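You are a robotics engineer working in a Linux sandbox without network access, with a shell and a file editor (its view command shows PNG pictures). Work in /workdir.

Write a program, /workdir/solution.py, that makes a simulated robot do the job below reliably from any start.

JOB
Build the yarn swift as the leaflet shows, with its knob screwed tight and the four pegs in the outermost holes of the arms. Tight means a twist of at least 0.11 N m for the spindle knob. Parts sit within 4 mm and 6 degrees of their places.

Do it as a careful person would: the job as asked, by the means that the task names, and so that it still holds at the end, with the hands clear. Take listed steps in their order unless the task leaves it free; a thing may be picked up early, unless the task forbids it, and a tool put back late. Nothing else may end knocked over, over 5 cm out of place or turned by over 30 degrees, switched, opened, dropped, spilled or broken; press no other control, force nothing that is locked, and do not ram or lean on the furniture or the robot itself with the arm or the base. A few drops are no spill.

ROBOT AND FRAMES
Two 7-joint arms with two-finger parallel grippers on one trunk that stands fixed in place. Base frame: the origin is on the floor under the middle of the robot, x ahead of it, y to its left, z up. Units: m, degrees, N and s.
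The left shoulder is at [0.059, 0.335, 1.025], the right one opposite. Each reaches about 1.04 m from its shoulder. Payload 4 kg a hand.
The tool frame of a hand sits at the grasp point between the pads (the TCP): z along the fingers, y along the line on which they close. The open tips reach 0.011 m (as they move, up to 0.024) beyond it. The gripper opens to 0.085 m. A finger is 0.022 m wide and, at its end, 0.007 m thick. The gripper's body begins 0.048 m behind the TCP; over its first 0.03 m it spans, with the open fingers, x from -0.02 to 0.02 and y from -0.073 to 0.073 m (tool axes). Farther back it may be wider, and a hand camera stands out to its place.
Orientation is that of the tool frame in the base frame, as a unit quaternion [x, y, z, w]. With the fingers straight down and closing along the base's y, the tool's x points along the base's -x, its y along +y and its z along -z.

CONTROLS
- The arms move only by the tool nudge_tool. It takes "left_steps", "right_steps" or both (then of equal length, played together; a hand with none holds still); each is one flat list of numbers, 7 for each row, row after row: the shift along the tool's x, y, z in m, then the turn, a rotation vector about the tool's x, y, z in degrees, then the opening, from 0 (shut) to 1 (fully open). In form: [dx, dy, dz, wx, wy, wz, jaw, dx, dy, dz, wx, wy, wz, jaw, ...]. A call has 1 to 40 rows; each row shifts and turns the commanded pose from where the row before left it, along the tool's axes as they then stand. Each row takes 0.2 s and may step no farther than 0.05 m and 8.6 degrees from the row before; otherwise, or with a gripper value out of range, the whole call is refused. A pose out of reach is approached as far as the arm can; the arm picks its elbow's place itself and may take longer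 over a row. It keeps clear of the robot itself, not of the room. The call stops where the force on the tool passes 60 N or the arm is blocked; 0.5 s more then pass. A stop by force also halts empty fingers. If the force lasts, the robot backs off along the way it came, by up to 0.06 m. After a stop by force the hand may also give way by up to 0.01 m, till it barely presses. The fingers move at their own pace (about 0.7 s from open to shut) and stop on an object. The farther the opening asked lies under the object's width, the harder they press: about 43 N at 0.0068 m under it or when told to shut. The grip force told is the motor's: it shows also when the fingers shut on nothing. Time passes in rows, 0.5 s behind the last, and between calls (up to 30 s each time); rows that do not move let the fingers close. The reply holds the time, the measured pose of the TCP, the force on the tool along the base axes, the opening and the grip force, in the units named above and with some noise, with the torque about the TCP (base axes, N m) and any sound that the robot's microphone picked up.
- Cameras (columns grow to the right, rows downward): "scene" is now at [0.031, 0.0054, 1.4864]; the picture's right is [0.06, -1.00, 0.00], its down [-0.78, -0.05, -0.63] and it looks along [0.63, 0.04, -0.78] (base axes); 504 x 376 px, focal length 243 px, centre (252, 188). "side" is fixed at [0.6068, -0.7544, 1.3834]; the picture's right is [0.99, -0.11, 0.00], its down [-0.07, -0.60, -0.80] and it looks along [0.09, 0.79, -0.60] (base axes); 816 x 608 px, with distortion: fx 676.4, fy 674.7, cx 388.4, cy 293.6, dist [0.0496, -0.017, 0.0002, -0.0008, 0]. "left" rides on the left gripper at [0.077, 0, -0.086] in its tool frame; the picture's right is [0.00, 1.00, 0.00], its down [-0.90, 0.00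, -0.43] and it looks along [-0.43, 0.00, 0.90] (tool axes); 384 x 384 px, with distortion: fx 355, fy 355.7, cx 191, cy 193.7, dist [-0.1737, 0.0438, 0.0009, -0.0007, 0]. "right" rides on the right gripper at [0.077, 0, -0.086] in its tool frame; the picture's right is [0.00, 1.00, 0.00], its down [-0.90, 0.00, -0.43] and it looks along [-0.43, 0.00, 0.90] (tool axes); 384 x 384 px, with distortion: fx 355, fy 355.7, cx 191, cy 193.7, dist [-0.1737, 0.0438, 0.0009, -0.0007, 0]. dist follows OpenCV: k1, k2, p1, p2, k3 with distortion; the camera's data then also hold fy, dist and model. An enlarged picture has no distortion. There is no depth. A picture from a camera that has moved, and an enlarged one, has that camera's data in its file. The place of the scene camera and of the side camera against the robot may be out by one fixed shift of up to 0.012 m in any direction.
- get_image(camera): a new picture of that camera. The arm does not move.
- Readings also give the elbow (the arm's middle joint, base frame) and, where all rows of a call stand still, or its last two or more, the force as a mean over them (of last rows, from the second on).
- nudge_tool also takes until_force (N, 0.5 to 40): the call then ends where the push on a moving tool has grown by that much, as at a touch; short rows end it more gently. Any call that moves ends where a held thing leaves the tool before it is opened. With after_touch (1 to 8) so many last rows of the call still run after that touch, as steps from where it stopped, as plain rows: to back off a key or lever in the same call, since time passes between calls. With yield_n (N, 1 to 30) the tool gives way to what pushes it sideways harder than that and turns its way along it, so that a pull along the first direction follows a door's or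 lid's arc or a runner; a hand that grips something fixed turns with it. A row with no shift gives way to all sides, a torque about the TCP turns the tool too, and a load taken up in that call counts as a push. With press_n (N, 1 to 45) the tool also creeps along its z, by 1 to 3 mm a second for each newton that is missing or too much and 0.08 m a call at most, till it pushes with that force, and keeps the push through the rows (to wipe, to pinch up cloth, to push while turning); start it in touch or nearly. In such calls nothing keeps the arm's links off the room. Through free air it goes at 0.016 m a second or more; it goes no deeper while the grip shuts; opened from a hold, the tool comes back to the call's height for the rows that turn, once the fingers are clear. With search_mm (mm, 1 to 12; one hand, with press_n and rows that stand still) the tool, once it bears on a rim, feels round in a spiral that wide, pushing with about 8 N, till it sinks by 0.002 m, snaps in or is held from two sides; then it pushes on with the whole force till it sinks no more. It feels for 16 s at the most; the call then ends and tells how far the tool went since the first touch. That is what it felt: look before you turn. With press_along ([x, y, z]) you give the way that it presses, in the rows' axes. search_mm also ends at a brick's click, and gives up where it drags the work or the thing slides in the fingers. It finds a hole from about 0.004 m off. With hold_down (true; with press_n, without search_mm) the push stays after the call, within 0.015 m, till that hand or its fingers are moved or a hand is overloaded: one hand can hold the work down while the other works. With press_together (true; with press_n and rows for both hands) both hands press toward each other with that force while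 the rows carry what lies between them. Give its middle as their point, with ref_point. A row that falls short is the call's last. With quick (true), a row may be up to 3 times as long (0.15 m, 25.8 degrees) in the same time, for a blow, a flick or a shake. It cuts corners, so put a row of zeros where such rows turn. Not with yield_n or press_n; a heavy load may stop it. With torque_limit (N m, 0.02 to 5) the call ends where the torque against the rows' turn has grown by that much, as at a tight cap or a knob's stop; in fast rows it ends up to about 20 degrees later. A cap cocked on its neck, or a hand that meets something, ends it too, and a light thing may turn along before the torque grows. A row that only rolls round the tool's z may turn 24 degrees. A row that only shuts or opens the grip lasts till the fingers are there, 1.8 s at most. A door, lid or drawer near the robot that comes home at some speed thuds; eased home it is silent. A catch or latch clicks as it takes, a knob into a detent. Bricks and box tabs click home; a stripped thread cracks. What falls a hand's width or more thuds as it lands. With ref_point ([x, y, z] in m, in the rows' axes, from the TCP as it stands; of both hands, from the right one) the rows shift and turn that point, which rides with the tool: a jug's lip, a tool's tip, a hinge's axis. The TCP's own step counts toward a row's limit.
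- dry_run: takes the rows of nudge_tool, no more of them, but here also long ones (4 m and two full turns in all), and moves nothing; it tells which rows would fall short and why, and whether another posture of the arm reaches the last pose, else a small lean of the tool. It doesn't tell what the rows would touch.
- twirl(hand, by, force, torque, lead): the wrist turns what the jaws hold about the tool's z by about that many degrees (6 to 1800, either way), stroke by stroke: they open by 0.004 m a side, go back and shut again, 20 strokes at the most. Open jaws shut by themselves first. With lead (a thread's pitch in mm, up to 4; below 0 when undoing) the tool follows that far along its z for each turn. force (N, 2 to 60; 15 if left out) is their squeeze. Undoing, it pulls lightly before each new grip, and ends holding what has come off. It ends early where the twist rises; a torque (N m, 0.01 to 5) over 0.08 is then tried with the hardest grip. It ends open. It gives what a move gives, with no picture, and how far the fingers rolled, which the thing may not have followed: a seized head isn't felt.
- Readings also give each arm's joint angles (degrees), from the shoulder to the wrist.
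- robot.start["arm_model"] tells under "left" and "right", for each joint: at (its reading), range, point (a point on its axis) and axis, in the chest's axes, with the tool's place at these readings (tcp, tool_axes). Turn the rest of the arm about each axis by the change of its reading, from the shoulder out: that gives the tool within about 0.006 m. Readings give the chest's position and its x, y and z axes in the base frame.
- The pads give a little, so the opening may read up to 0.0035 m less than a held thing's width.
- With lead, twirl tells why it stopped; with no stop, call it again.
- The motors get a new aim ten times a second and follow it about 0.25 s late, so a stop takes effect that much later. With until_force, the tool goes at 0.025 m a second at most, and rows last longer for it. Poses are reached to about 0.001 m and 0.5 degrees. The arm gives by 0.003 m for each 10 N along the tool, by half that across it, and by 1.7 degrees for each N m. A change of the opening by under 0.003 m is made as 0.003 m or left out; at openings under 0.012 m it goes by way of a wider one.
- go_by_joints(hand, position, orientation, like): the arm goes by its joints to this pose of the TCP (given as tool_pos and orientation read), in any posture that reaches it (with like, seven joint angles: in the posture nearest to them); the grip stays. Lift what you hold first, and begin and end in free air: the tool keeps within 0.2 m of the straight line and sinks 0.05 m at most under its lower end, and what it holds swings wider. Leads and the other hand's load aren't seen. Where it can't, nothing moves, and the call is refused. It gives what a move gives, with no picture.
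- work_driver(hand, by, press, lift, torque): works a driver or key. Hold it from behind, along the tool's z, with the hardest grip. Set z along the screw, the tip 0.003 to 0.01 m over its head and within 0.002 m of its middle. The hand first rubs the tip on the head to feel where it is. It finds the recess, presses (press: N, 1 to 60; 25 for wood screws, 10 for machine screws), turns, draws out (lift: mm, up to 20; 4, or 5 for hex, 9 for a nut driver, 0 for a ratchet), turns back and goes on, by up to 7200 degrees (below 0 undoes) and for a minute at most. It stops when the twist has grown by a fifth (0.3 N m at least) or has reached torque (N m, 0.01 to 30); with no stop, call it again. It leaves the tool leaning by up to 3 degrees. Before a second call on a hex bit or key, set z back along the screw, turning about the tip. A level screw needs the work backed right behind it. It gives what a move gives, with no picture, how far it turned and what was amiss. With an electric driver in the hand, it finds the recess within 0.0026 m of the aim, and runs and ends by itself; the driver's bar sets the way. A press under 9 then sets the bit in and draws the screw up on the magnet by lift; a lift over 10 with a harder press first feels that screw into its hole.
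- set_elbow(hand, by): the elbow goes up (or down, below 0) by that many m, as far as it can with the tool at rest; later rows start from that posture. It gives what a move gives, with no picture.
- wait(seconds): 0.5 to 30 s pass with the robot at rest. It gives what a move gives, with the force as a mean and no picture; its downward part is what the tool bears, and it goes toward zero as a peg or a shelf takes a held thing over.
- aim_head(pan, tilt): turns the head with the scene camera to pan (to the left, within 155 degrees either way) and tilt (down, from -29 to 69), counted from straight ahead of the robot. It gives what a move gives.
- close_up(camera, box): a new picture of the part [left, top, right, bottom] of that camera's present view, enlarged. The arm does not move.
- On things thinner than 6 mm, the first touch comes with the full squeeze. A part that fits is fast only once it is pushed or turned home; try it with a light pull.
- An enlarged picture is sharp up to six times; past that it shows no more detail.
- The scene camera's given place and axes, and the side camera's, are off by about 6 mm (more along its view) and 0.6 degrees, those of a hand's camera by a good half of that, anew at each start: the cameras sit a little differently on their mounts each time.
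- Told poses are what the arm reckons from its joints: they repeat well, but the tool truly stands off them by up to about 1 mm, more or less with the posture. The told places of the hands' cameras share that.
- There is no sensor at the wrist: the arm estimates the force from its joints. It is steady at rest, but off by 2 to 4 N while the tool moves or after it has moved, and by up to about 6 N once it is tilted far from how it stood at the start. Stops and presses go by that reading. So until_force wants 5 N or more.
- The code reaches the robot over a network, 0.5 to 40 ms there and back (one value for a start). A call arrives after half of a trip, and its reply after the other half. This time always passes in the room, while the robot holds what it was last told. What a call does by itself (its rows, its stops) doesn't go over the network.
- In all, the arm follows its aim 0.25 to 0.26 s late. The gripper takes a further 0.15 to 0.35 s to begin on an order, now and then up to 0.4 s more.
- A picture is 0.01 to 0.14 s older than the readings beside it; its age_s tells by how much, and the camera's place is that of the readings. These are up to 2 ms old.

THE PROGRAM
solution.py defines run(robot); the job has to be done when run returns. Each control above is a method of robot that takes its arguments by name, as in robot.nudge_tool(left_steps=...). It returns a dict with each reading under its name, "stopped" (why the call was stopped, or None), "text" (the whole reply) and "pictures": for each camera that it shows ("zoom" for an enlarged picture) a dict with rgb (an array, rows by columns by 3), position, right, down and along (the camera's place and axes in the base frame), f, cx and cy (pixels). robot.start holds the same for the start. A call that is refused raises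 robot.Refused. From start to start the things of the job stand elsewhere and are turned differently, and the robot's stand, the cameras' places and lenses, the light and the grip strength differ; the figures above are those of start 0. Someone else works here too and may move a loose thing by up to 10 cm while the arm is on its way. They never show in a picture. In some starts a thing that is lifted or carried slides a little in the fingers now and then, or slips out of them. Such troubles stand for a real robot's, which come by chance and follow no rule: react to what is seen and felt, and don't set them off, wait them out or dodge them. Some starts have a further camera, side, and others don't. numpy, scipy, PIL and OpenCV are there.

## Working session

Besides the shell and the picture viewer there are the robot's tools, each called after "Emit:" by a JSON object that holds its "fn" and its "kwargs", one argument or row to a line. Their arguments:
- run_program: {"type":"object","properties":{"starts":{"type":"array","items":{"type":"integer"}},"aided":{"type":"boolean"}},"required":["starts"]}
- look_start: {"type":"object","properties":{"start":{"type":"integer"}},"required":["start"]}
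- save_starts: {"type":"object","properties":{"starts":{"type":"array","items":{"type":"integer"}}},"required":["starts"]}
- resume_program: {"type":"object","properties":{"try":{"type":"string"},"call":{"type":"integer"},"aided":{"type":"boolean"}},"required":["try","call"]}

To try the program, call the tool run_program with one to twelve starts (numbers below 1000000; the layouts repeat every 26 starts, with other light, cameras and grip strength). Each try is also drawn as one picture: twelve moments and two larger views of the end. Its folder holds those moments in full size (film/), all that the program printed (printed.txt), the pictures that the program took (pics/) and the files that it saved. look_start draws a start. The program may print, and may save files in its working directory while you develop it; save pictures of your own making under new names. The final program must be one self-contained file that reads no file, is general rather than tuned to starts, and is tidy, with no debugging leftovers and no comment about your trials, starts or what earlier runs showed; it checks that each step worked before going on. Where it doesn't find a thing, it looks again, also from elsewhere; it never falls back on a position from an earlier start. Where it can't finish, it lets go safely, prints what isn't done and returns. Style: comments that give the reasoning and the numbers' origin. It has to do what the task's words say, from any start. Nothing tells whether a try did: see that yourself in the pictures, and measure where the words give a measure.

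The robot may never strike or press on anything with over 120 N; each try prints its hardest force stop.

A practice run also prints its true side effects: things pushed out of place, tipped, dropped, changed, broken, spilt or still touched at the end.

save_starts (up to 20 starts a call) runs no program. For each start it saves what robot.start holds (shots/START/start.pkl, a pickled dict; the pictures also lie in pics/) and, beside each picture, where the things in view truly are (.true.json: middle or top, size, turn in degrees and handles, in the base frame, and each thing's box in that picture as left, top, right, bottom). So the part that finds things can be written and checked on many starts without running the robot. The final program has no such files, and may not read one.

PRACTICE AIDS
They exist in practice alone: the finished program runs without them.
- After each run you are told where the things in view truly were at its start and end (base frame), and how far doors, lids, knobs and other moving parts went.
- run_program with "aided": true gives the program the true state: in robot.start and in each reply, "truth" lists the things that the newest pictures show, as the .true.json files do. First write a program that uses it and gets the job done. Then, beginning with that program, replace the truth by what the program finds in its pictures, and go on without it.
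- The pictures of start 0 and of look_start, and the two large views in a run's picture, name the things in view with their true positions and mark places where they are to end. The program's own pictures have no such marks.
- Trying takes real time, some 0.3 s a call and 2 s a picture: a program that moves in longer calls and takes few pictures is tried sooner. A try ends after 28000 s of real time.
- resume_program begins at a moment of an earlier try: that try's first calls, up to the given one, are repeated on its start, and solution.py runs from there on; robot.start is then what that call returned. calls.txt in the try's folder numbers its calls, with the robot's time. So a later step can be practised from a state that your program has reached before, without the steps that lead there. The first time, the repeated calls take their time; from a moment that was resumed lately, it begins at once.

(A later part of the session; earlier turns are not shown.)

```bash
cd /workdir; cat src/e_handler.py
```

```text
# --------------------------------------------------------------------------------- handling

# How each kind may be gripped, earlier entries preferred: the lean of the fingers against the part's
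# axis, how far its middle is ahead of the TCP, and how far the fingertips stay over its underside.
# With a lean near 25 the camera looks straight down on the part's hole, and the spindle can rise
# in front of the gripper's body. Bars are held as near to their lap as the crossing bar allows,
# since 0.5 N m turns them between the pads. The lean of -40 takes a part that has fallen over:
# the hand then leans by 50 degrees, which just keeps the wrist off the table.
GRIPS = {FOOT: [((25, 15, 33), (0.055,), (0.008,))],
         CROSS: [((22, 14), (0.043, 0.06), (0.004, 0.012))],
         ARM: [((22, 14), (0.04, 0.055), (0.003, 0.008))],
         SPACER: [((30, 22, 38), (0.006,), (0.012,)), ((-40,), (-0.012,), (0.004,))],
         WASHER: [((30, 20, 12), (0.005,), (-0.003, 0.001)), ((-25,), (-0.005,), (-0.003,))],
         KNOB: [((22, 30, 10, 40), (0.006,), (0.008,)), ((-40,), (-0.012,), (0.003,))],
         PEG: [((22, 28, 34), (0.006,), (0.043,)), ((-40,), (-0.0175,), (0.035, 0.02))]}
# Grips that only serve to bring a part out into the open, or to lay it another way.
MOVING_GRIPS = {FOOT: [((20, 5), (0.09, -0.06), (0.008,))],
                CROSS: [((20, 5), (0.0, -0.05, 0.1, -0.1), (0.004, 0.012))],
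                ARM: [((20, 5), (0.0, -0.05, 0.11, -0.11, 0.145), (0.003, 0.008))],
                SPACER: [((10, 45, -10), (0.003,), (0.012, 0.018)), ((80,), (0.012,), (0.004,))],
                WASHER: [((0, 40), (0.0,), (0.001,))],
                KNOB: [((80, 130), (0.014,), (0.0,)), ((-80, -130), (-0.014,), (0.0,))],
                PEG: [((90, 70, 110, 125), (0.02,), (0.02, 0.045)),
                      ((-90, -70, -110, -125), (-0.02,), (0.02, 0.045))]}
# Grips for turning a built-in arm, between the knob and the outermost peg.
STEERING_GRIPS = [((10, 22, 0), (0.08, -0.08, 0.095, -0.095), (0.003,))]
# Grips for sliding the swift by the end of a foot, between two arms.
SLIDING_GRIPS = [((25, 35, 12), (0.115,), (0.006,))]
STUCK = 0.04    # a part as near as this to its seat has got stuck on its way there
ELBOW_UP = (0, 20, 0, 100, 0, 35, 0)    # joint angles that leave room to both sides of the working pose


def symmetries(part):
    """A part's pose with its y axis level, in all turns about its own axis that the fingers can use."""
    axis, pose = part.pose.R[:, 2], part.pose
    if isinstance(part.kind, Round):
        pose = Pose(pose.p, turn(bearing(axis + 1e-6 * X) * Z) @ turn(np.degrees(np.arccos(axis[2].clip(-1, 1))) * Y))
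    step = 15 if isinstance(part.kind, Round) and part.tilt < 45 else 180
    return [pose * Pose(0 * Z, turn(angle * Z)) for angle in range(0, 360, step)]


def grips(part, choices):
    """The tool poses at which a part may be gripped, each with its cost."""
    kind = part.kind
    for rank, choice in enumerate(choices):
        for (i, lean), (j, ahead), (k, toe) in itertools.product(*map(enumerate, choice)):
            axes = tool_axes(0, lean)
            height = toe - kind.half[2] - lowest(Pose(0 * Z, axes), finger_boxes(kind.width)[::3])
            grip = Pose(0 * Z, turn(180 * part.flipped * X)) * Pose([-ahead, 0, height], axes)
            for pose in symmetries(part):
                yield 3 * rank + 0.5 * i + 0.5 * j + 1.5 * k, pose * grip


def takings(part, choices, hands, things):
    """Those of them that a hand can reach and has room for, as (cost, hand, tool pose, opening). The wider
    the fingers can open and the more room they leave, the better."""
    width, near = part.kind.width, things[norm(things - part.pose.p) < 0.3]
    floor = min(part.points[:, 2].min(), TABLE + BOARD)
    found = []
    for (cost, tool), hand in itertools.product(grips(part, choices), hands):
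        if hand.strain(tool) < np.inf and lowest(tool, gripper_boxes(width)) > floor + 0.0005:
            rooms = {spare: clearance(tool, gripper_boxes(width, width + spare), near) for spare in (0.02, 0.013, 0.007)}
            costs = [(3 * max(1 - room / 0.008, 0) + 0.6 * narrow, spare)
                     for narrow, (spare, room) in enumerate(rooms.items()) if room > 0.001]
            if costs:
                found.append((cost + hand.strain(tool) + min(costs)[0], hand, tool, width + min(costs)[1]))
    return found


def placings(held, seat):
    """The tool poses that put a held part on its seat."""
    pose = held.pose
    if isinstance(held.kind, Round):    # its y axis is taken to be the line on which the fingers close
        axis = pose.R[:, 2]
        ahead = unit(np.cross(Y, axis))
        pose = Pose(pose.p, np.column_stack([ahead, np.cross(axis, ahead), axis]))
    return [turned * pose.inverse() for turned in symmetries(Part(held.kind, seat))]


def best_placing(hand, held, seat, things):
    """The easiest of them that leaves the hand room to let go, if any. The last 4 mm a part may drop."""
    gripper = gripper_boxes(held.kind.width, held.kind.width + LET_GO)
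    for strain, tool in sorted(((hand.strain(tool), tool) for tool in placings(held, seat)), key=lambda o: o[0]):
        over = tool.shifted(0.004 * Z)
        if strain < np.inf and lowest(over, gripper) > TABLE and clearance(over, gripper, things) > 0.0005:
            return tool
    return None


def approach(hand, seat):
    """The one of them that the hand is turned to."""
    return max(placings(hand.held, seat), key=lambda tool: np.trace(tool.R.T @ hand.aim.R))


class Handler:
    """Finds loose parts, picks them up and puts them down."""

    def __init__(self, robot):
        self.hands = [Hand(robot, 'left'), Hand(robot, 'right')]
        self.table = Table()

    def get_ready(self):
        for hand in self.hands:
            hand.swing(Pose([0.62, hand.side * 0.3, TABLE + 0.26], tool_axes(0, 25)), ELBOW_UP)
        for hand in self.hands:
            for aside in (0, -0.15, 0.1):    # another background helps where the pads don't stand out
                hand.move(hand.home.shifted(aside * hand.side * Y))
                if hand.calibrate():
                    break
        self.survey([(0.64, y) for y in (0.38, 0.12, -0.1, -0.36)])
        self.table.note_rack()

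    def travel(self, hand, goal):
        """Up, across and down again, 15 mm clear of everything but no higher: a part that slips out
        should not fall far. Where something is in the way down, the hand stays over it."""
        def clear(tool, margin):
            return (clearance(tool, gripper, things) > margin and lowest(tool, gripper) > TABLE + margin
                    and (not hand.held or clearance(tool * hand.held.pose, load, things) > margin))

        things = self.table.obstacles()
        gripper = gripper_boxes(hand.opening)
        if hand.held:
            kind = hand.held.kind
            load = np.array([[-kind.half - kind.tenon * Z, kind.half]])
        while not clear(goal, 0.008):
            goal = goal.shifted(0.005 * Z)
        for height in max(hand.aim.p[2], goal.p[2]) + np.arange(0, 0.2, 0.01):
            a, b = (Pose([*pose.p[:2], height], pose.R) for pose in (hand.aim, goal))
            count = int(norm(a.p - b.p) / 0.02 + norm(turn_vector(a.R.T @ b.R)) / 8) + 2
            if all(clear(blend(a, b, share), 0.015) for share in np.linspace(0, 1, count)):
                break
        if not hand.exact:
            hand.move(a)
            hand.swing(a, hand.joints)
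        # A pause at each corner, as the arm follows 0.25 s late. Parts are carried at 0.1 m/s.
        hand.move(a, a, b, b, goal, step=0.02 if hand.held else 0.035)

    def make_way(self, hand=None):
        """Gets the other hands out of this one's way."""
        for other in self.hands:
            if other is not hand and norm(other.aim.p - other.home.p) > 0.01:
                self.travel(other, other.home)

    def hand_for(self, spot):
        hand = self.hands[0] if spot[1] > MIDDLE[1] + 0.07 else self.hands[1]
        self.make_way(hand)
        return hand

    def overlook(self, spot):
        """Looks straight down on a spot from 0.4 m, which takes in 0.24 m all round."""
        hand = self.hand_for(spot)
        self.travel(hand, Pose([np.clip(spot[0] - 0.034, 0.55, 0.68), spot[1], TABLE + 0.29], hand.home.R))
        hand.grip(WIDEST)
        return hand, hand.look()

    def survey(self, spots, sought=None):
        for spot in spots:
            hand, view = self.overlook(spot)
            self.table.take_stock(view, hand.look, sought)
            hand.white = view.white

    def locate(self, kind, flipped, choice):
        """A loose part of the given kind, freshly seen from above. Near ones come first, so that the
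        hand, which leans back, has nothing behind it."""
        def known(trust):
            parts = sorted((part for part in self.table.loose if part.kind is kind and part.trust > trust
                            and part.flipped == flipped), key=lambda part: part.pose.p[0])
            return parts and parts[choice % len(parts)]

        for x, ys in ((0, ()), (0.66, (0.36, 0.12, -0.1, -0.33)), (0.58, (-0.5, -0.22, 0.02, 0.25, 0.52))):
            self.survey([(x, y) for y in ys], kind)
            if part := known(0.5) or known(0):
                # A bar's notch shows best from a little to its side.
                side = part.pose.R[:, 1] * np.sign((MIDDLE - 0.1 * X - part.pose.p) @ part.pose.R[:, 1])
                self.survey([part.pose.p + 0.09 * side * isinstance(kind, Bar)], kind)
            if part := known(0.5):
                return part
        if self.table.arms:    # it may have rolled under one
            self.turn_arms(45)
        raise Trouble('it is nowhere to be seen')

    def plan(self, part, seat, takings, things):
        """The best of the takings after which the part can be put on its seat: the hand, its poses for taking
        and for placing the part, and its opening."""
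        near, options = things[norm(things - seat.p) < 0.3], []
        for cost, hand, tool, opening in takings:
            if place := best_placing(hand, Part(part.kind, tool.inverse() * part.pose), seat, near):
                options.append((cost + hand.strain(place), hand, tool, place, opening))
        for _, hand, tool, place, opening in sorted(options, key=lambda option: option[0])[:30]:
            if hand.can_reach(tool.shifted(0.08 * Z), tool, tool.shifted(0.08 * Z),
                              place.shifted(0.04 * Z), place):
                return hand, tool, place, opening
        return None

    def descend(self, hand, tool):
        """Lowers the empty fingers to a pose. What they meet counts as in the way from then on; if that
        is at the very end, as on the edge of a board, they may still get at the part."""
        if hand.feel(tool):
            return
        self.table.felt += [Part(UNSEEN, hand.pose * Pose([0, s * (hand.opening + UNSEEN.width) / 2,
                                                           reach(hand.opening)])) for s in (1, -1)]
        if hand.pose.p[2] - tool.p[2] > BOARD:
            raise Trouble('the fingers met something on their way down')
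        hand.rise(0.001)

    def straddle(self, part, seat, choices, things=None):
        """Brings open fingers round a part. Returns the hand, the part as last seen and the hand's pose at
        the seat, or None if no grip fits among the things.

        Someone may move the part while the hand is on its way. So it is looked at from the side, from
        just above, and once more between the open fingers, and has to be found in the same place.
        """
        def look():
            view = hand.look(part.points)
            view.screens = screens
            return view

        def look_again(*earlier):
            view = look()
            found = refit([view, *earlier], part, [0.003, 0.003, 0.005]) if earlier else part
            again = fit_part([view], found, [0.002, 0.002, 0.0005], 0.5)
            if again.trust < 0.5 or norm(again.pose.p - found.pose.p) > 0.003:
                raise Trouble('it is no longer where it was')
            return found.levelled()

        def above(by):
            """Straight over the grip, with the fingertips that far over the part."""
            return tool.shifted((part.points[:, 2].max() + by - lowest(tool, finger_boxes(0.03))) * Z)

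        things = self.table.obstacles(but=[part]) if things is None else things
        screens = [other for other in self.table.built if other.pose.p[2] > part.pose.p[2] + 0.005]
        if not (plan := self.plan(part, seat, takings(part, choices, self.hands, things), things)):
            return None
        hand, tool, *_ = plan
        self.make_way(hand)
        side = unit(tool.R[:, 1] * (X + Y))
        self.travel(hand, above(0.04).shifted(0.04 * side * np.sign((hand.shoulder - tool.p) @ side)))
        first = look()
        self.travel(hand, above(0.02))
        found = look_again(first)
        if part in self.table.loose:
            part.pose = found.pose
        part = found
        if not (plan := self.plan(part, seat, takings(part, choices, [hand], things), things)):
            return None
        _, tool, place, opening = plan
        hand.grip(opening)
        self.travel(hand, above(0.02))
        self.descend(hand, tool)
        look_again()
        return hand, part, place

    def pick(self, part, seat, choices):
        """Takes a loose part and carries it over its seat. Returns the hand, or None if no grip fits."""
        if not (ready := self.straddle(part, seat, choices)):
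            return None
        hand, found, place = ready
        hand.clamp(part.kind)
        self.table.loose.remove(part)
        held = hand.pose.inverse() * found.pose
        hand.held = Part(part.kind, held.shifted(-held.p[1] * Y))    # the pads have centred it
        if norm(part.pose.p - seat.p) < STUCK:
            hand.back_out()
        hand.rise(0.04)
        hand.check_hold()
        self.travel(hand, place.shifted(0.03 * Z))
        return hand

    def put_down(self, hand, seat):
        """Sets the part that a hand holds over its seat on the table, and lets go."""
        hand.check_hold(insist=False)
        tool = approach(hand, seat)
        hand.move(tool.shifted(0.015 * Z))
        hand.feel(tool.shifted(-0.001 * Z), step=0.003)
        part = Part(hand.held.kind, hand.pose * hand.held.pose).levelled()
        hand.release()
        self.table.loose.append(part)
        hand.rise(0.05)
        return part

    def free_seats(self, part):
        """Poses in the open, 60 mm apart, where a part can rest with room for the fingers. Near ones and
        the handier ways of lying come first."""
        kind, upright = part.kind, turn(180 * part.flipped * X)
        lying = [turn(yaw * Z) @ turn(-90 * Y) for yaw in (0, 45, -45, 90, -90)]    # the top toward the robot
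        rests = {PEG: [*lying, upright], KNOB: [upright, *lying], SPACER: [upright, *lying],
                 WASHER: [upright]}.get(kind, [upright, turn(90 * Z) @ upright])
        seats = []
        for rank, axes in enumerate(rests):
            body = kind.body @ axes.T
            corner = abs(body).max(0) * (X + Y) + [0.015, 0.015, 0]
            spots = self.table.free_spots(lattice(-corner, corner, 0.01), 0.1, but=[part])
            while len(spots):
                seats.append((norm(spots[0] - part.pose.p) + 0.04 * rank,
                              Pose(spots[0] - body[:, 2].min() * Z, axes)))
                spots = spots[norm(spots - spots[0]) > 0.06]
        return [seat for _, seat in sorted(seats, key=lambda option: option[0])]

    def stopover(self, part, seat):
        """A free seat that some grip can take a part to, and from which it can go on to its own."""
        kind, things = part.kind, self.table.obstacles(but=[part])
        if here := takings(part, GRIPS[kind] + MOVING_GRIPS[kind], self.hands, things):
            for aside in self.free_seats(part):
                moved = Part(kind, aside)
                if (self.plan(part, aside, here, things)
                        and self.plan(moved, seat, takings(moved, GRIPS[kind], self.hands, things), things)):
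                    return aside
        return None

    def fetch(self, part, seat):
        """Brings a part over its seat, by way of a free spot if no one grip will do."""
        kind = part.kind
        for _ in range(4):
            if hand := self.pick(part, seat, GRIPS[kind]):
                return hand
            if not (aside := self.stopover(part, seat)):
                self.make_room(part)
                raise Trouble('the fingers had no room to grip it')
            if hand := self.pick(part, aside, GRIPS[kind] + MOVING_GRIPS[kind]):
                part = self.put_down(hand, aside)
        raise Trouble('it cannot be brought to its place')

    def turn_arms(self, angle):
        """Turns the swift's arms, which spin freely, by up to a right angle. Once there are pegs, it leads one
        of those round, since a finger that meets an arm can jolt them out. The handle that passes nearest
        to the robot comes first."""
        table, hub = self.table, self.table.built[0].pose.p
        pegs = sorted((part for part in table.built if part.kind is PEG),
                      key=lambda peg: peg.pose.turned(turn(angle / 2 * Z), hub).p[0])
        for handle in pegs or sorted(table.arms, key=lambda arm: abs(wrap(arm.yaw + angle / 2, 180))):
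            end = handle.pose.turned(turn(angle * Z), hub)
            ready = (self.straddle(handle, end, GRIPS[PEG][:1], table.obstacles(but=table.built)) if pegs
                     else self.straddle(handle, handle.pose, STEERING_GRIPS))
            if ready:
                hand, found, place = ready
                hand.clamp(handle.kind)
                twist = turn_vector(place.R @ hand.aim.R.T)[2] if pegs else angle
                centre = hub if pegs else found.pose.p
                way = []
                for share in np.linspace(0, 1, int(abs(angle) / 1.5) + 2):
                    shift = found.pose.turned(turn(share * angle * Z), centre).p - found.pose.p
                    way.append(hand.aim.turned(turn(share * twist * Z), found.pose.p).shifted(shift))
                table.move_swift(0 * Z, angle, LOWER_ARM)
                hand.move(*way)
                hand.grip(handle.kind.width + LET_GO)
                hand.rise(0.05)
                return
        raise Trouble('the fingers have no room to turn the arms')

    def slide_swift(self, shift):
        """Slides the swift over the table by the end of a foot, with the arms standing between the feet."""
        table = self.table
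        if table.arms and abs(skew := wrap(table.skew, 90)) > 10:
            self.turn_arms(-skew)
        passing = [table.obstacles(but=table.built) - share * shift for share in (0.5, 1)]
        for foot in table.feet:
            things = np.vstack([table.obstacles(but=[foot]), *passing])
            if ready := self.straddle(foot, foot.pose, SLIDING_GRIPS, things):
                hand = ready[0]
                hand.clamp(FOOT, FOOT.width - 0.002)    # the lightest grip
                table.move_swift(shift)
                hand.move(hand.aim.shifted(shift), step=0.004)
                hand.grip(FOOT.width + LET_GO)
                hand.rise(0.05)
                return
        raise Trouble('the fingers have no room to slide the swift')

    def make_room(self, part):
        """Turns the swift's arms away from over a part; if they are away, slides its feet away as well."""
        if arms := self.table.arms:
            way, gap = part.pose.p - arms[0].pose.p, 180 / len(arms)
            angle = wrap(bearing(way) + gap / 2 - arms[0].yaw, gap)
            if norm(way[:2]) < SWEEP + 0.06 and abs(angle) > 8:
                self.turn_arms(angle)
                return
        if self.table.built and norm(shift := self.table.better_site(part)) > 0.01:
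            self.slide_swift(shift)

    def free_hands(self):
        """After trouble: what a hand still holds goes to a free spot, and the hands go up."""
        for hand in self.hands:
            if hand.held:
                things = self.table.obstacles()
                for seat in self.free_seats(Part(hand.held.kind, hand.pose * hand.held.pose)):
                    place = best_placing(hand, hand.held, seat, things)
                    if place and hand.can_reach(hand.aim.shifted(0.08 * Z), place.shifted(0.08 * Z), place):
                        self.travel(hand, place.shifted(0.03 * Z))
                        self.put_down(hand, seat)
                        break
                else:
                    raise Trouble('there is no room to put it down')
            elif hand.jaw * WIDEST < hand.opening - 0.001:    # it is squeezing something
                hand.grip(hand.opening + LET_GO)
            if hand.aim.p[2] < TABLE + 0.2:
                hand.rise(TABLE + 0.2 - hand.aim.p[2])
```

```bash
cd /workdir; cat src/f_builder.py
```

```text
# --------------------------------------------------------------------------------- building

# What goes on the spindle, as the leaflet shows it: the kind, whether its notch looks down, its turn
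# against the spindle foot, and the height of its middle over the foot's middle. The knob's is that
# at which its thread begins to take.
STACK = [(CROSS, True, 90, 0.0), (SPACER, False, 0, 0.027), (WASHER, False, 0, 0.045),
         (ARM, False, 45, 0.057), (ARM, True, 135, 0.057), (WASHER, False, 0, 0.069),
         (KNOB, False, 0, 0.092)]
KNOB_HOME = 0.084    # the knob's height once it bears on the washer
TWIST = 0.16    # N m: well over the 0.11 asked for, and well under the 0.3 that turns the feet on the table
OUTERMOST = 0.155    # from an arm's middle to its last hole
# Where to aim, round the measured place, till a part goes in. Its chamfers guide it from 1.2 mm off.
AIMS = sorted(lattice([-0.003, -0.003, 0], [0.003, 0.003, 0], 0.0015), key=norm)[:13]


class Builder(Handler):
    """Puts the parts together."""

    def sight_target(self, hand, seat, target, point):
        """Holds the part level over its seat, and measures the target (the spindle's tip, or an arm by
        the hole at the given point) from two sides. Returns the target and the views of the hold."""
        kind = hand.held.kind
        tool = approach(hand, Pose([*seat.p[:2], point[2] + kind.half[2] + kind.tenon + 0.018], seat.R))
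        side = unit(tool.R[:, 1] * (X + Y))
        # A bar hides the target unless it is held aside, a turned part unless it is drawn back.
        back, aside = (0, 0.036) if isinstance(kind, Bar) else (0.035, 0.022)
        views, holds = [], []
        for way in (1, -1):
            self.travel(hand, tool.shifted(way * aside * side - back * unit(tool.R[:, 2] * (X + Y))))
            views.append(hand.look(point, 0.012 if target.kind is Tip else 0.035))
            holds.append(hand.check_hold(*holds))
        found = fit_part(views, target, [0.003, 0.003, 0.001], [0.05, 0.5, 1], target.pose.R, point)
        if found.trust < 0.5:
            raise Trouble('the swift is no longer where it was')
        return found, holds

    def line_up(self, hand, seat, mouth):
        """Holds the part level, its nose 4 mm over the point mouth. Returns the hand's pose with the nose
        at that point. Under a notch, the hole starts halfway up."""
        held = hand.held
        nose = 0 * Z if seat.R[2, 2] < 0 else -(held.kind.half[2] + held.kind.tenon) * Z
        if isinstance(held.kind, Bar):
            axes = approach(hand, seat).R
        else:
            axes = between((hand.pose * held.pose).R[:, 2], Z) @ hand.pose.R
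        over = (0.004 + held.kind.half[2] * (seat.R[2, 2] < 0)) * Z
        hand.move(Pose(mouth + over - axes @ held.pose.outer(nose), axes))
        aim = Pose(mouth - hand.pose.R @ held.pose.outer(nose), hand.aim.R)    # as the hand has truly turned
        hand.move(aim.shifted(over))
        return aim

    def thread(self, hand, seat, tip):
        """Lowers the held part over the spindle's tip by 7 mm."""
        for offset in AIMS:
            aim = self.line_up(hand, seat, tip + offset)
            level = (aim * hand.held.pose).p[2]
            hand.feel(aim.shifted(-0.007 * Z), step=0.002)
            hand.check_hold(insist=False)
            if (hand.pose * hand.held.pose).p[2] < level - 0.003:
                return
            hand.back_out()
        raise Trouble('it does not go over the spindle')

    def sink(self, hand, height):
        """Lowers the held part till its middle is at the given height, and lets go. Half laps have only
        0.3 mm of play, less than the arm's steps: they catch at the corners and again halfway down."""
        def left():
            return (hand.pose * hand.held.pose).p[2] - height

        hand.feel(Pose([*hand.aim.p[:2], hand.pose.p[2] - left()], hand.aim.R), step=0.003)
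        for _ in range(5):
            hand.check_hold(insist=False)    # on its seat, a part hardly stands out from its like
            if left() < 0.0025:
                hand.release()
                hand.rise(0.05)
                return
            hand.search()
        hand.back_out()
        raise Trouble('it does not go down to its seat')

    def plug(self, hand, arm, mouth):
        """Lowers the held peg 9 mm into an arm's hole and lets go; with 0.5 mm of play it slides home.

        Under a peg that misses, the arm rocks by up to 4 degrees with no force to speak of, and throws out
        its other pegs if it then snaps back. So the camera watches the arm while the peg goes down in stages.
        """
        def watch(earlier):
            view = hand.look([mouth, 0.6 * mouth + 0.4 * arm.pose.p], 0.025)
            return fit_part([view], earlier, [0.0007, 0.0007, 0.0003], [0.05, 2, 0.7], earlier.pose.R)

        def goes_to(depth):
            return (hand.feel(aim.shifted(-depth * Z), step=0.002)
                    and watch(rest).pose.outer(hole)[2] > rest.pose.outer(hole)[2] - 0.0025)

        hole = arm.pose.inner(mouth)
        for offset in AIMS:
            aim = self.line_up(hand, Pose(mouth), mouth + offset)
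            rest = watch(arm)
            if all(map(goes_to, (0.003, 0.006, 0.009))):
                hand.release()
                hand.rise(0.05)
                return
            hand.back_out()
            hand.check_hold(insist=False)
        raise Trouble('it does not go into its hole')

    def inspect(self, part):
        """Measures a part of the swift from two sides, with the camera 0.19 m over the swift's top.
        It may have stuck further up. A fit where the part's colour is missing gets no trust."""
        hand = self.hand_for(part.pose.p)
        top = max(other.points[:, 2].max() for other in [part] + self.table.built[:1])
        for lean in (25, 33, 41, 49):    # straight down if the hand reaches that far
            axes = tool_axes(0, lean)
            place = Pose([*part.pose.p[:2], top] - axes @ hand.mount.outer(0.19 * Z), axes)
            if hand.strain(place.shifted(0.02 * X)) < np.inf:
                break
        views = []
        for way in (1, -1):
            self.travel(hand, place.shifted(way * 0.025 * Y))
            views.append(hand.look(part.points))
        found = refit(views, part)
        if found.trust < 0.6:
            higher = refit(views, Part(part.kind, part.pose.shifted(0.012 * Z)), [0.003, 0.003, 0.01])
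            found = higher if higher.trust > found.trust + 0.15 else found
        whole = hand.look()
        whole.white = hand.white
        found.trust *= whole.coloured(found) > 0.4
        return found

    def confirm(self, kind, seat):
        """Whether a part of this kind is on the seat. If it is there but not home, it counts as loose.

        A part that is level and at its height has to be on the spindle or in its hole, which fix its
        place to a millimetre. If it is seen up to 10 mm aside, it is the swift that has slid or spun.
        """
        table, expected = self.table, Part(kind, seat)
        table.fixtures.append(expected)
        try:
            found = self.inspect(expected)
        finally:
            table.fixtures.remove(expected)
        if found.trust < 0.45:
            return False
        table.loose = [other for other in table.loose if norm((other.pose.p - found.pose.p)[:2]) > 0.02]
        off = found.pose.p - seat.p
        if norm(off[:2]) > 0.01 or abs(off[2]) > 0.004 or found.tilt > 6:
            table.loose.append(found.levelled())
            return False
        table.built.append(expected)
        if kind is PEG:
            table.spin_arms(seat.p, found.pose.p)
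        else:
            angle = wrap(found.yaw - expected.yaw, 180) if isinstance(kind, Bar) else 0
            table.move_swift(off * (X + Y), angle, LOWER_ARM if kind is ARM else 0)
        return True

    def install(self, kind, seat, put, attempt):
        """Fetches a part, has put(hand) take it to the pose that seat() gives, and checks it there."""
        if attempt and self.confirm(kind, seat()):    # even a part that slipped out may have found its place
            return
        stuck = [part for part in self.table.loose if part.kind is kind and norm(part.pose.p - seat().p) < STUCK]
        part = stuck[0] if stuck and attempt % 2 else self.locate(kind, seat().R[2, 2] < 0, attempt // 2)
        put(self.fetch(part, seat()))
        if not self.confirm(kind, seat()):
            raise Trouble('it is not on its seat')

    def follow_swift(self):
        """Finds the swift anew from above, in case it has been pushed or its arms have spun."""
        built = self.table.built
        if not built:
            return
        _, view = self.overlook(built[0].pose.p)
        for index, bar in enumerate(built):
            if bar.kind in (FOOT, ARM) and not bar.flipped:
                heights = bar.pose.p[2] + np.array([-0.5, 1]) * bar.kind.half[2]
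                for centre, yaw in patches(view, bar.kind.colour, heights, bar.kind.length,
                                           bar.kind.width, range(0, 180, 2)):
                    shift = (centre - bar.pose.p) * (X + Y)
                    if norm(shift) < (0.11 if bar.kind is FOOT else 0.015):
                        angle = wrap(yaw - bar.yaw, 90)
                        guess = bar.pose.turned(turn(angle * Z), bar.pose.p).shifted(shift)
                        found = refit([view], Part(bar.kind, guess))
                        self.table.move_swift((found.pose.p - bar.pose.p) * (X + Y) * (index == 0),
                                              wrap(found.yaw - bar.yaw, 90), index)
                        break

    def set_foot(self, attempt):
        """Moves the spindle foot to where the whole swift has room, lying across the robot's front."""
        foot = self.locate(FOOT, False, attempt)
        bar = lattice([-0.135, -0.025, 0], [0.135, 0.025, 0], 0.01)
        spots = self.table.free_spots(np.vstack([bar, bar[:, [1, 0, 2]]]), SWEEP, but=[foot])
        if not len(spots):
            raise Trouble('there is no room on the table')
        seat = Pose(spots[0] + FOOT.half[2] * Z, turn(90 * Z))
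        self.put_down(self.fetch(foot, seat), seat)
        if not self.confirm(FOOT, seat):
            raise Trouble('it is not where it was put')

    def stack(self, kind, flipped, angle, height, attempt):
        """Puts one part on the spindle."""
        foot, last = self.table.built[0], self.table.built[-1]

        def seat():
            # A bar with its notch down has to lie square to the bar before it, however that one lies.
            yaw = last.yaw + 90 if flipped else foot.yaw + angle
            return Pose(foot.pose.p + height * Z, turn(yaw * Z) @ turn(180 * flipped * X))

        def put(hand):
            expected = foot.pose.p + SPINDLE * Z
            tip, views = self.sight_target(hand, seat(), Part(Tip, Pose(expected)), expected)
            self.table.move_swift((tip.pose.p - expected) * (X + Y))
            if flipped:
                self.table.move_swift(0 * Z, wrap(refit(views, last, 0.001).yaw - last.yaw, 180), -1)
            self.thread(hand, seat(), foot.pose.p + SPINDLE * Z)
            # The fingertips stand out 3 mm under a washer, so that slides the last of the way.
            self.sink(hand, seat().p[2] + (0.004 if kind is WASHER else 0.0005))

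        self.install(kind, seat, put, attempt)

    def tighten(self, _):
        """Turns the knob down its 1.25 mm thread, a good six turns, until it is tight. The fingers stand
        upright for this, with their tips 8 mm over the knob's underside."""
        foot, knob = self.table.built[0], self.table.built[TOP]
        knob.pose = Pose(self.inspect(knob).pose.p)
        if not (ready := self.straddle(knob, knob.pose, [((0,), (0.0,), (0.008,))])):
            self.slide_swift(self.table.better_site())
            raise Trouble('it was out of reach')
        hand = ready[0]
        hand.clamp(KNOB)
        for _ in range(5):
            hand.twirl(by=900, force=15, torque=TWIST, lead=1.25)
            if hand.stopped:
                break
        tight = 'torque asked for' in (hand.stopped or '')
        hand.grip(KNOB.width + LET_GO)
        hand.rise(0.05)
        knob.pose = Pose(foot.pose.p + KNOB_HOME * Z)
        found = self.inspect(knob)
        if not tight or found.trust < 0.45 or abs(found.pose.p[2] - knob.pose.p[2]) > 0.003:
            raise Trouble('it is not yet tight')

    def square_arms(self):
        """Turns the arms back to where the leaflet shows them, halfway between the feet."""
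        for _ in range(4):
            self.follow_swift()
            if abs(self.table.skew) < 2.5:
                return
            self.turn_arms(-self.table.skew)
        raise Trouble('the arms are not halfway between the feet')

    def holes(self):
        return itertools.product(self.table.arms, (1, -1))

    def way_round(self, arm, end):
        """How far the arms have to turn to bring a hole to the far corner on the side of the pegs' rack.
        There a peg is carried only a short way, and neither over the swift nor near the table's edge."""
        foot = self.table.built[0]
        side = 1 if any(rack.pose.p[1] > foot.pose.p[1] for rack in self.table.fixtures) else -1
        angle = wrap(foot.yaw, 90) + 45 * side - bearing(peg_seat(arm, end).p - foot.pose.p)
        return wrap(angle + 135 * side, 360) - 135 * side    # filled holes go off along the far side

    def set_peg(self, arm, end, attempt):
        """Puts a peg into the outermost hole at one end of an arm."""
        def put(hand):
            mouth = peg_seat(arm, end).p - PEG.half[2] * Z
            found, _ = self.sight_target(hand, Pose(mouth), arm, mouth)
            hole = found.pose.outer(arm.pose.inner(mouth))
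            self.table.spin_arms(mouth, hole)
            self.plug(hand, found, hole)

        if not attempt:    # after trouble, the arms stay as they suit the search for the peg
            for _ in range(4):
                if abs(angle := self.way_round(arm, end)) > 10:
                    self.turn_arms(np.clip(angle, -95, 95))
                    self.follow_swift()
        self.install(PEG, lambda: peg_seat(arm, end), put, attempt)

    def empty_holes(self, _):
        """Squares the arms and looks at every peg that has been put in. Returns the holes that lack one."""
        self.square_arms()
        empty = []
        for hole in self.holes():
            seat = peg_seat(*hole)
            others = [part for part in self.table.built if norm(part.pose.p - seat.p) > 0.02]
            filled, self.table.built = len(others) < len(self.table.built), others
            if not (filled and self.confirm(PEG, seat)):
                empty.append(hole)
        return empty

    def persist(self, name, step):
        """Tries a step till it works. After trouble, it first looks where that happened, and at the swift."""
        self.table.felt = []
        for attempt in range(12):
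            try:
                if attempt:
                    spots = [hand.pose.p for hand in self.hands if hand.pose.p[2] < TABLE + 0.25]
                    self.free_hands()
                    self.survey(spots)
                    self.follow_swift()
                return step(attempt)
            except Trouble as trouble:
                print(f'{name}: {trouble}')
        raise Trouble(name)

    def set_pegs(self):
        for _ in range(4):
            if not (empty := self.persist('last look', self.empty_holes)):
                return
            while empty:
                empty.remove(hole := min(empty, key=lambda hole: abs(self.way_round(*hole))))
                self.persist('peg', functools.partial(self.set_peg, *hole))
        raise Trouble('pegs')

    def build(self):
        self.persist('first look', lambda _: self.get_ready())
        self.persist(FOOT.name, self.set_foot)
        for layer in STACK:
            self.persist(layer[0].name, functools.partial(self.stack, *layer))
        self.persist('tightening', self.tighten)
        self.set_pegs()


def peg_seat(arm, end):
    return Pose(arm.pose.outer(end * OUTERMOST * X) + (ARM.half[2] + PEG.half[2]) * Z)


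def run(robot):
    builder = Builder(robot)
    try:
        builder.build()
        print('The swift is built.')
    except Trouble as step:
        missing = [f'{count} x {kind.name}' for kind in KIT if (count := builder.table.wanted(kind))]
        print(f'Gave up at: {step}. Not built in: {", ".join(missing) or "nothing"}.')
    for _ in range(3):
        try:
            builder.free_hands()
            builder.make_way()
            return
        except Trouble as trouble:
            print(f'leaving: {trouble}')
```

```bash
cd /workdir; ls; ls -d tries/* 2>/dev/null | tail -8; cat dev/d.sh dev/show.py dev/dbg.py dev/mk.sh; cat dev/build.sh
```

```text
dev
pics
runs
shots
solution.py
src
start0
tab.py
#!/bin/bash
# d.sh run from to [exclude-regex]
awk -F'[][ ]' -v a=$2 -v b=$3 '$2>=a && $2<=b' /workdir/runs/$1/detail.txt | grep -Ev "${4:-feel True}" | sed -E 's/ +/ /g; s/\[ /[/g; s/ \]/]/g; s/ [0-9]+s\]/]/' | cut -c1-${W:-165}
# usage: show.py rundir call... -> pics/m.png ; lists calls when given a range a:b with -l
import sys,pickle,cv2,numpy as np
d=sys.argv[1]; log=pickle.load(open(f'/workdir/runs/{d}/log.pkl','rb'))
args=sys.argv[2:]; listing='-l' in args; args=[a for a in args if a!='-l']
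calls=[]
for a in args:
    if ':' in a: x,y=a.split(':'); calls+=range(int(x),min(int(y)+1,len(log)))
    else: calls.append(int(a))
ims=[]
for c in calls:
    n,kw,r=log[c]
    if listing:
        h='left' if ('left_steps' in kw or kw.get('hand')=='left' or kw.get('camera')=='left') else 'right'
        print(c,n,h,f"{r.get('clock',0):.1f}",r.get(h+'_tool_pos'),r.get(h+'_opening'),r.get(h+'_force'),{k:(len(v)//7 if 'steps' in k else v) for k,v in kw.items() if k not in('hand','camera','like','orientation')},(r.get('stopped') or '')[:40],[r[k] for k in r if 'sound' in k])
    if n in('close_up','get_image'):
        for k,v in r['pictures'].items():
            im=cv2.imdecode(v['rgb'],1)[...,::-1]; im=cv2.resize(im,(384,384)).copy(); cv2.putText(im,str(c),(4,18),0,.6,(0,0,255),2); ims.append(im)
if ims:
    cols=min(4,len(ims)); ims+=[ims[0]*0]*(-len(ims)%cols)
    cv2.imwrite('/workdir/pics/m.png',np.vstack([np.hstack(ims[i:i+cols]) for i in range(0,len(ims),cols)]))


# ---- development only
import pickle as _pk, time as _time, traceback as _tb, os as _os
np.set_printoptions(precision=2,suppress=True,linewidth=170)
REPLAY=None; UPTO=0; STOP_AT_TROUBLE=False
class Logger:
    def __init__(s,robot,old=None,upto=0):
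        s.robot=robot; s.Refused=getattr(robot,'Refused',ValueError); s.old=old; s.upto=upto
        s.start=old[0][2] if old else robot.start; s.log=[('start',{},s.start)]; s.truth=[]; s.clock=0; s.last=s.start
    def __getattr__(s,name):
        def call(**kw):
            n=len(s.log)
            if s.old and n<=s.upto:
                if n>=len(s.old): raise SystemExit('log ended')
                if s.old[n][0]!=name:
                    if name=='dry_run': return {'text':'every row is in reach'}
                    while s.old[n][0]=='dry_run': s.log.append(s.old[n]); n+=1
                    if s.old[n][0]!=name: raise SystemExit(f'replay differs at {n}: {name} for {s.old[n][0]}')
                packed=s.old[n][2]; r=dict(packed)
                if r.get('pictures'): r['pictures']={k:dict(v,rgb=cv2.imdecode(v['rgb'],1)) for k,v in r['pictures'].items()}
            else:
                r=getattr(s.robot,name)(**kw); packed=dict(r)
                if r.get('pictures'): packed['pictures']={k:dict(v,rgb=cv2.imencode('.png',v['rgb'])[1]) for k,v in r['pictures'].items()}
            s.log.append((name,kw,packed)); s.clock=r.get('clock',s.clock)
            if 'left_force' in r: s.last=r
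            if r.get('pictures') and 'truth' in r: t=r['truth']; s.truth=t['things'] if isinstance(t,dict) else t
            if r.get('stopped'): say('   stop:',r['stopped'][:70])
            if name=='dry_run' and 'every row' not in r['text']: say('   dry:',r['text'][:110])
            for k in r:
                if 'sound' in k or 'heard' in k: say('   SOUND',r[k]); _print(f'[{len(s.log)-1}] sound',r[k])
            return r
        return call
LG=None; DETAIL=[]
def say(*a):
    t=' '.join(str(x) for x in a); DETAIL.append(f'[{len(LG.log)-1} {LG.clock:.0f}s] {t}')
    if ECHO: _print(DETAIL[-1])
ECHO=False; _print=print
def print(*a):
    say('##',*a)
    if not ECHO: _print(f'[{len(LG.log)-1}]',*a)
_NAMES={FOOT:'spindle foot',CROSS:'cross foot',ARM:'swift arm',SPACER:'spindle spacer',WASHER:'nylon washer',KNOB:'spindle knob',PEG:'yarn peg',Tip:'spindle foot'}
def versus(part,pose=None):
    pose=pose or part.pose; k=part.kind; ts=[t for t in LG.truth if t['name']==_NAMES[k]]; o=f"{getattr(k,'name','tip')} {np.round(pose.p*1000,1)} tilt {Part(k,pose).tilt:.1f} q {part.trust:.2f}"
    if isinstance(k,Bar): o+=f' yaw {Part(k,pose).yaw:.1f}'
    if ts:
        off=Z*{FOOT:-.037,PEG:.008,Tip:.049}.get(k,0); t=min(ts,key=lambda t:norm(t['centre']+off-pose.p))
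        o+=f" | err {np.round((pose.p-t['centre']-off)*1000,1)} tilt {t['tilt']}"+(f" yaw {t['yaw']}" if isinstance(k,Bar) else '')
    return o
def after(cls,name,fn):
    f=getattr(cls,name)
    def g(*a,**k):
        r=f(*a,**k); fn(r,*a,**k); return r
    setattr(cls,name,g)
after(Hand,'check_hold',lambda r,h,*e,**k:say('  hold',versus(h.held,h.pose*h.held.pose),'in hand',h.held.pose.p*1000))
after(Hand,'feel',lambda r,h,g,**k:say('  feel',r,(h.pose.p-g.p.round(3))*1000,'F',LG.last[h.name+'_force']))
after(Hand,'calibrate',lambda r,h:say('  mount',r,(h.mount.p-CAMERA.p)*1000))
after(Hand,'twirl',lambda r,h,**k:say('  twirl',LG.last.get('fingers rolled'),h.pose.p*1000,h.opening))
after(Builder,'inspect',lambda r,*a:say('  inspect',versus(r)))
after(Builder,'sight_target',lambda r,*a:say('  target',versus(r[0])))
after(Builder,'plan',lambda r,b,p,*a:(r or p.trust<1 and not a[1]) and say('  plan',versus(p),r and (r[0].name,round(float(bearing(np.cross(Z,r[1].R[:,1])))),round(float(np.degrees(np.arcsin(r[1].R[2,0])))),round(r[3],3),'->',round(float(bearing(np.cross(Z,r[2].R[:,1])))),round(float(np.degrees(np.arcsin(r[2].R[2,0])))))))
after(Builder,'put_down',lambda r,*a,**k:say('  put down',versus(r)))
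after(Builder,'confirm',lambda r,b,k,s:say('== confirm',k.name,r))
after(Hand,'search',lambda r,h:say('  search',LG.last.get('the '+h.name+' tool went since the first touch')))
after(Builder,'follow_swift',lambda r,b:say('  swift',*[versus(p) for p in b.table.built if p.kind in(FOOT,ARM) and not p.flipped]))
after(Table,'take_stock',lambda r,b,*s:say('  stock',' '.join(f"{p.kind.name[:3]}{'v'*int(p.flipped)}{p.pose.p[0]*1000:.0f},{p.pose.p[1]*1000:.0f}"+(f"/{p.tilt:.0f}" if p.tilt>1 else '')+(f"({p.trust:.2f})" if p.trust<.75 else '') for p in b.loose)))
_run=run
def run(robot):
    global LG
    LG=Logger(robot,_pk.load(open(REPLAY,'rb')) if REPLAY else None,UPTO)
    try: _run(LG)
    except Exception: _print(_tb.format_exc()[-400:])
    finally:
        if robot is not None:
            _pk.dump(LG.log,open('log.pkl','wb')); open('detail.txt','w').write('\n'.join(DETAIL)+'\n')
        _print('calls',len(LG.log),'clock',LG.clock,'cpu %.0f'%_time.process_time())
# snapshots of the state at each step, for resuming
_KINDS={k.name:k for k in (*KIT,RACK,UNSEEN)}; STATES=[]; RESUME=None
def _freeze(b):
    f=lambda ps:[(p.kind.name,p.pose.p,p.pose.R,p.trust) for p in ps]
    return dict(lists={n:f(getattr(b.table,n)) for n in('loose','built','fixtures')},bare=b.table.bare.copy(),hands=[(h.mount.p,h.mount.R,h.white,h.jaw) for h in b.hands])
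_persist=Builder.persist; _count=[0]
def persist(b,name,step):
    k=_count[0]; _count[0]+=1
    if RESUME:
        run_,first=RESUME[:2]
        if k==0:
            st=_pk.load(open(f'/workdir/runs/{run_}/states.pkl','rb'))[RESUME[-1]][2]; b._st=st
            for h,(p,R,w,j) in zip(b.hands,st['hands']): h.mount,h.white,h.jaw=Pose(p,R),w,j
            for n,ps in st['lists'].items(): setattr(b.table,n,[Part(_KINDS[k_],Pose(p,R),t) for k_,p,R,t in ps])
            b.table.bare=st['bare']
        if k<first: return None
    c=len(LG.log)-1
    while LG.log[c][0] in('close_up','dry_run'): c-=1
    STATES.append((name,c,_freeze(b))); say('>>>> step',k,name,'resume at',c)
    if LG.robot is not None: _pk.dump(STATES,open('states.pkl','wb'))
    return _persist(b,name,step)
Builder.persist=persist
_Linit=Logger.__init__
def _init(s,robot,old=None,upto=0):
    _Linit(s,robot,old,upto)
    if RESUME and not old:
        st=dict(_pk.load(open(f'/workdir/runs/{RESUME[0]}/log.pkl','rb'))[0][2]); st.update({k:v for k,v in robot.start.items() if k!='pictures'})
        s.start=s.last=st; s.log=[('start',{},st)]
Logger.__init__=_init
after(Builder,'turn_arms',lambda r,b,a:say('  turned arms',round(a,1)))
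_fp=fit_part
def fit_part(views,part,shift,tilt,*a,**k):
    r=_fp(views,part,shift,tilt,*a,**k)
    if part.kind is ARM and np.ndim(tilt) and list(tilt)==[0.05,2,0.7]: say('  rocked %.1f mm q %.2f'%(155*(r.pose.R[2,0]-part.pose.R[2,0]),r.trust))
    return r

def _lined(r,b,h,seat,mouth):
    k=h.held.kind
    if k is PEG:
        h.look(mouth); ts=[t for t in LG.truth if t['name']=='yarn peg']; ar=[t for t in LG.truth if t['name']=='swift arm']
        if ts and ar:
            t=min(ts,key=lambda t:norm(t['centre']-(h.pose*h.held.pose).p))
            holes=[np.array(a['centre'])+.155*heading(a['yaw']+q) for a in ar for q in(0,90,180,270)]
            ho=min(holes,key=lambda q:norm(q-mouth)); say('  lined: true peg - hole',(t['centre']-ho-.054*Z)*1000,'tilt',t['tilt'],'| mouth err',(mouth-ho-.009*Z)*1000)
after(Builder,'line_up',_lined)
after(Builder,'slide_swift',lambda r,b,a:say('  slid swift',a*1000))
#!/bin/bash
# mk.sh run step last_step 'DROP dict' [extra python]
cd /workdir; echo "RESUME=('$1',$2); LAST_STEP=$3; DROP=$4
$5" > dev/cfg.py; dev/build.sh dev/dbg.py dev/drop.py dev/cfg.py; python3 -c "import ast;ast.parse(open('solution.py').read())"
#!/bin/bash
cd /workdir; cat src/[a-z]_*.py > dev/sol.py
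if [ -n "$1" ]; then cat dev/sol.py "$@" > solution.py; else cp dev/sol.py solution.py; fi
```

```bash
cd /workdir; ls runs | tail -8; dev/d.sh 032_start13 600 790 "feel True|  hold|  plan"
```

```text
028_start18
029_start18
030_start18
031_start18
032_start13
032_start14
032_start25
032_start6
[614] turned arms 91.6
[619] swift spindle foot [635.5 -28. 752.] tilt 0.0 q 1.00 yaw 91.0 | err [-0.5 0. -0.] tilt 0 yaw -89.0 arm [635.5 -28. 809.] tilt 0.0 q 1.00 yaw -134.1 | err [-0.5
[627] stock peg671,-305 peg728,-305 peg785,-305
[653] target arm [635.6 -27.5 809.2] tilt 0.1 q 0.98 yaw -45.5 | err [-0.4 0.5 0.2] tilt 0 yaw 46.0
[656] lined: true peg - hole [1.33 1.5 5.] tilt 0 | mouth err [0.49 1.45 0.41]
[657] rocked 0.3 mm q 1.00
[659] rocked -0.9 mm q 1.00
[661] rocked 0.0 mm q 0.00
[663] rocked 0.0 mm q 0.00
[665] SOUND thud
[670] inspect peg [743.1 -141. 854.7] tilt 0.6 q 0.00 | err [14.1 164. 54.7] tilt 0
[670] == confirm peg False
[670] ## peg: it is not on its seat
[673] stock peg728,-305 peg785,-305
[676] swift spindle foot [635.2 -28.7 752.] tilt 0.0 q 1.00 yaw 91.1 | err [-0.8 0.3 -0.] tilt 0 yaw -89.0 arm [635.2 -28.7 809.] tilt 0.0 q 1.00 yaw -124.3 | err [0
[685] inspect peg [766.5 -113.6 855.2] tilt 3.2 q 0.00 | err [-19.5 191.4 55.2] tilt 0
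[685] == confirm peg False
[690] stock peg728,-305 peg785,-305
[716] target arm [634.8 -28.6 809.6] tilt 0.3 q 0.98 yaw -33.4 | err [-0.2 0.4 0.6] tilt 0 yaw 56.0
[719] lined: true peg - hole [-0.99 -0.58 5.] tilt 0 | mouth err [-0.83 -0.54 1.26]
[720] rocked 0.0 mm q 0.00
[722] rocked 0.0 mm q 0.00
[724] rocked 0.0 mm q 0.00
[726] rocked 0.0 mm q 0.00
[733] inspect peg [764. -115.2 855.4] tilt 3.7 q 0.00 | err [17. 10.8 -4.6] tilt 18
[733] == confirm peg False
[733] ## peg: it is not on its seat
[736] stock peg786,-305 peg758,84/90(0.72) peg740,-123(0.60)
[739] swift spindle foot [635.9 -29.4 752.] tilt 0.0 q 1.00 yaw 91.4 | err [-1.1 0.6 -0.] tilt 0 yaw -89.0 arm [635.9 -29.4 809.] tilt 0.0 q 1.00 yaw -128.1 | err [-
[748] inspect peg [755.6 -125.3 860.] tilt 0.9 q 0.27 | err [8.6 0.7 0.] tilt 18
[748] == confirm peg False
[755] stock peg786,-305 peg840,122/90 peg740,-123(0.60)
[784] ## peg: the swift is no longer where it was
```

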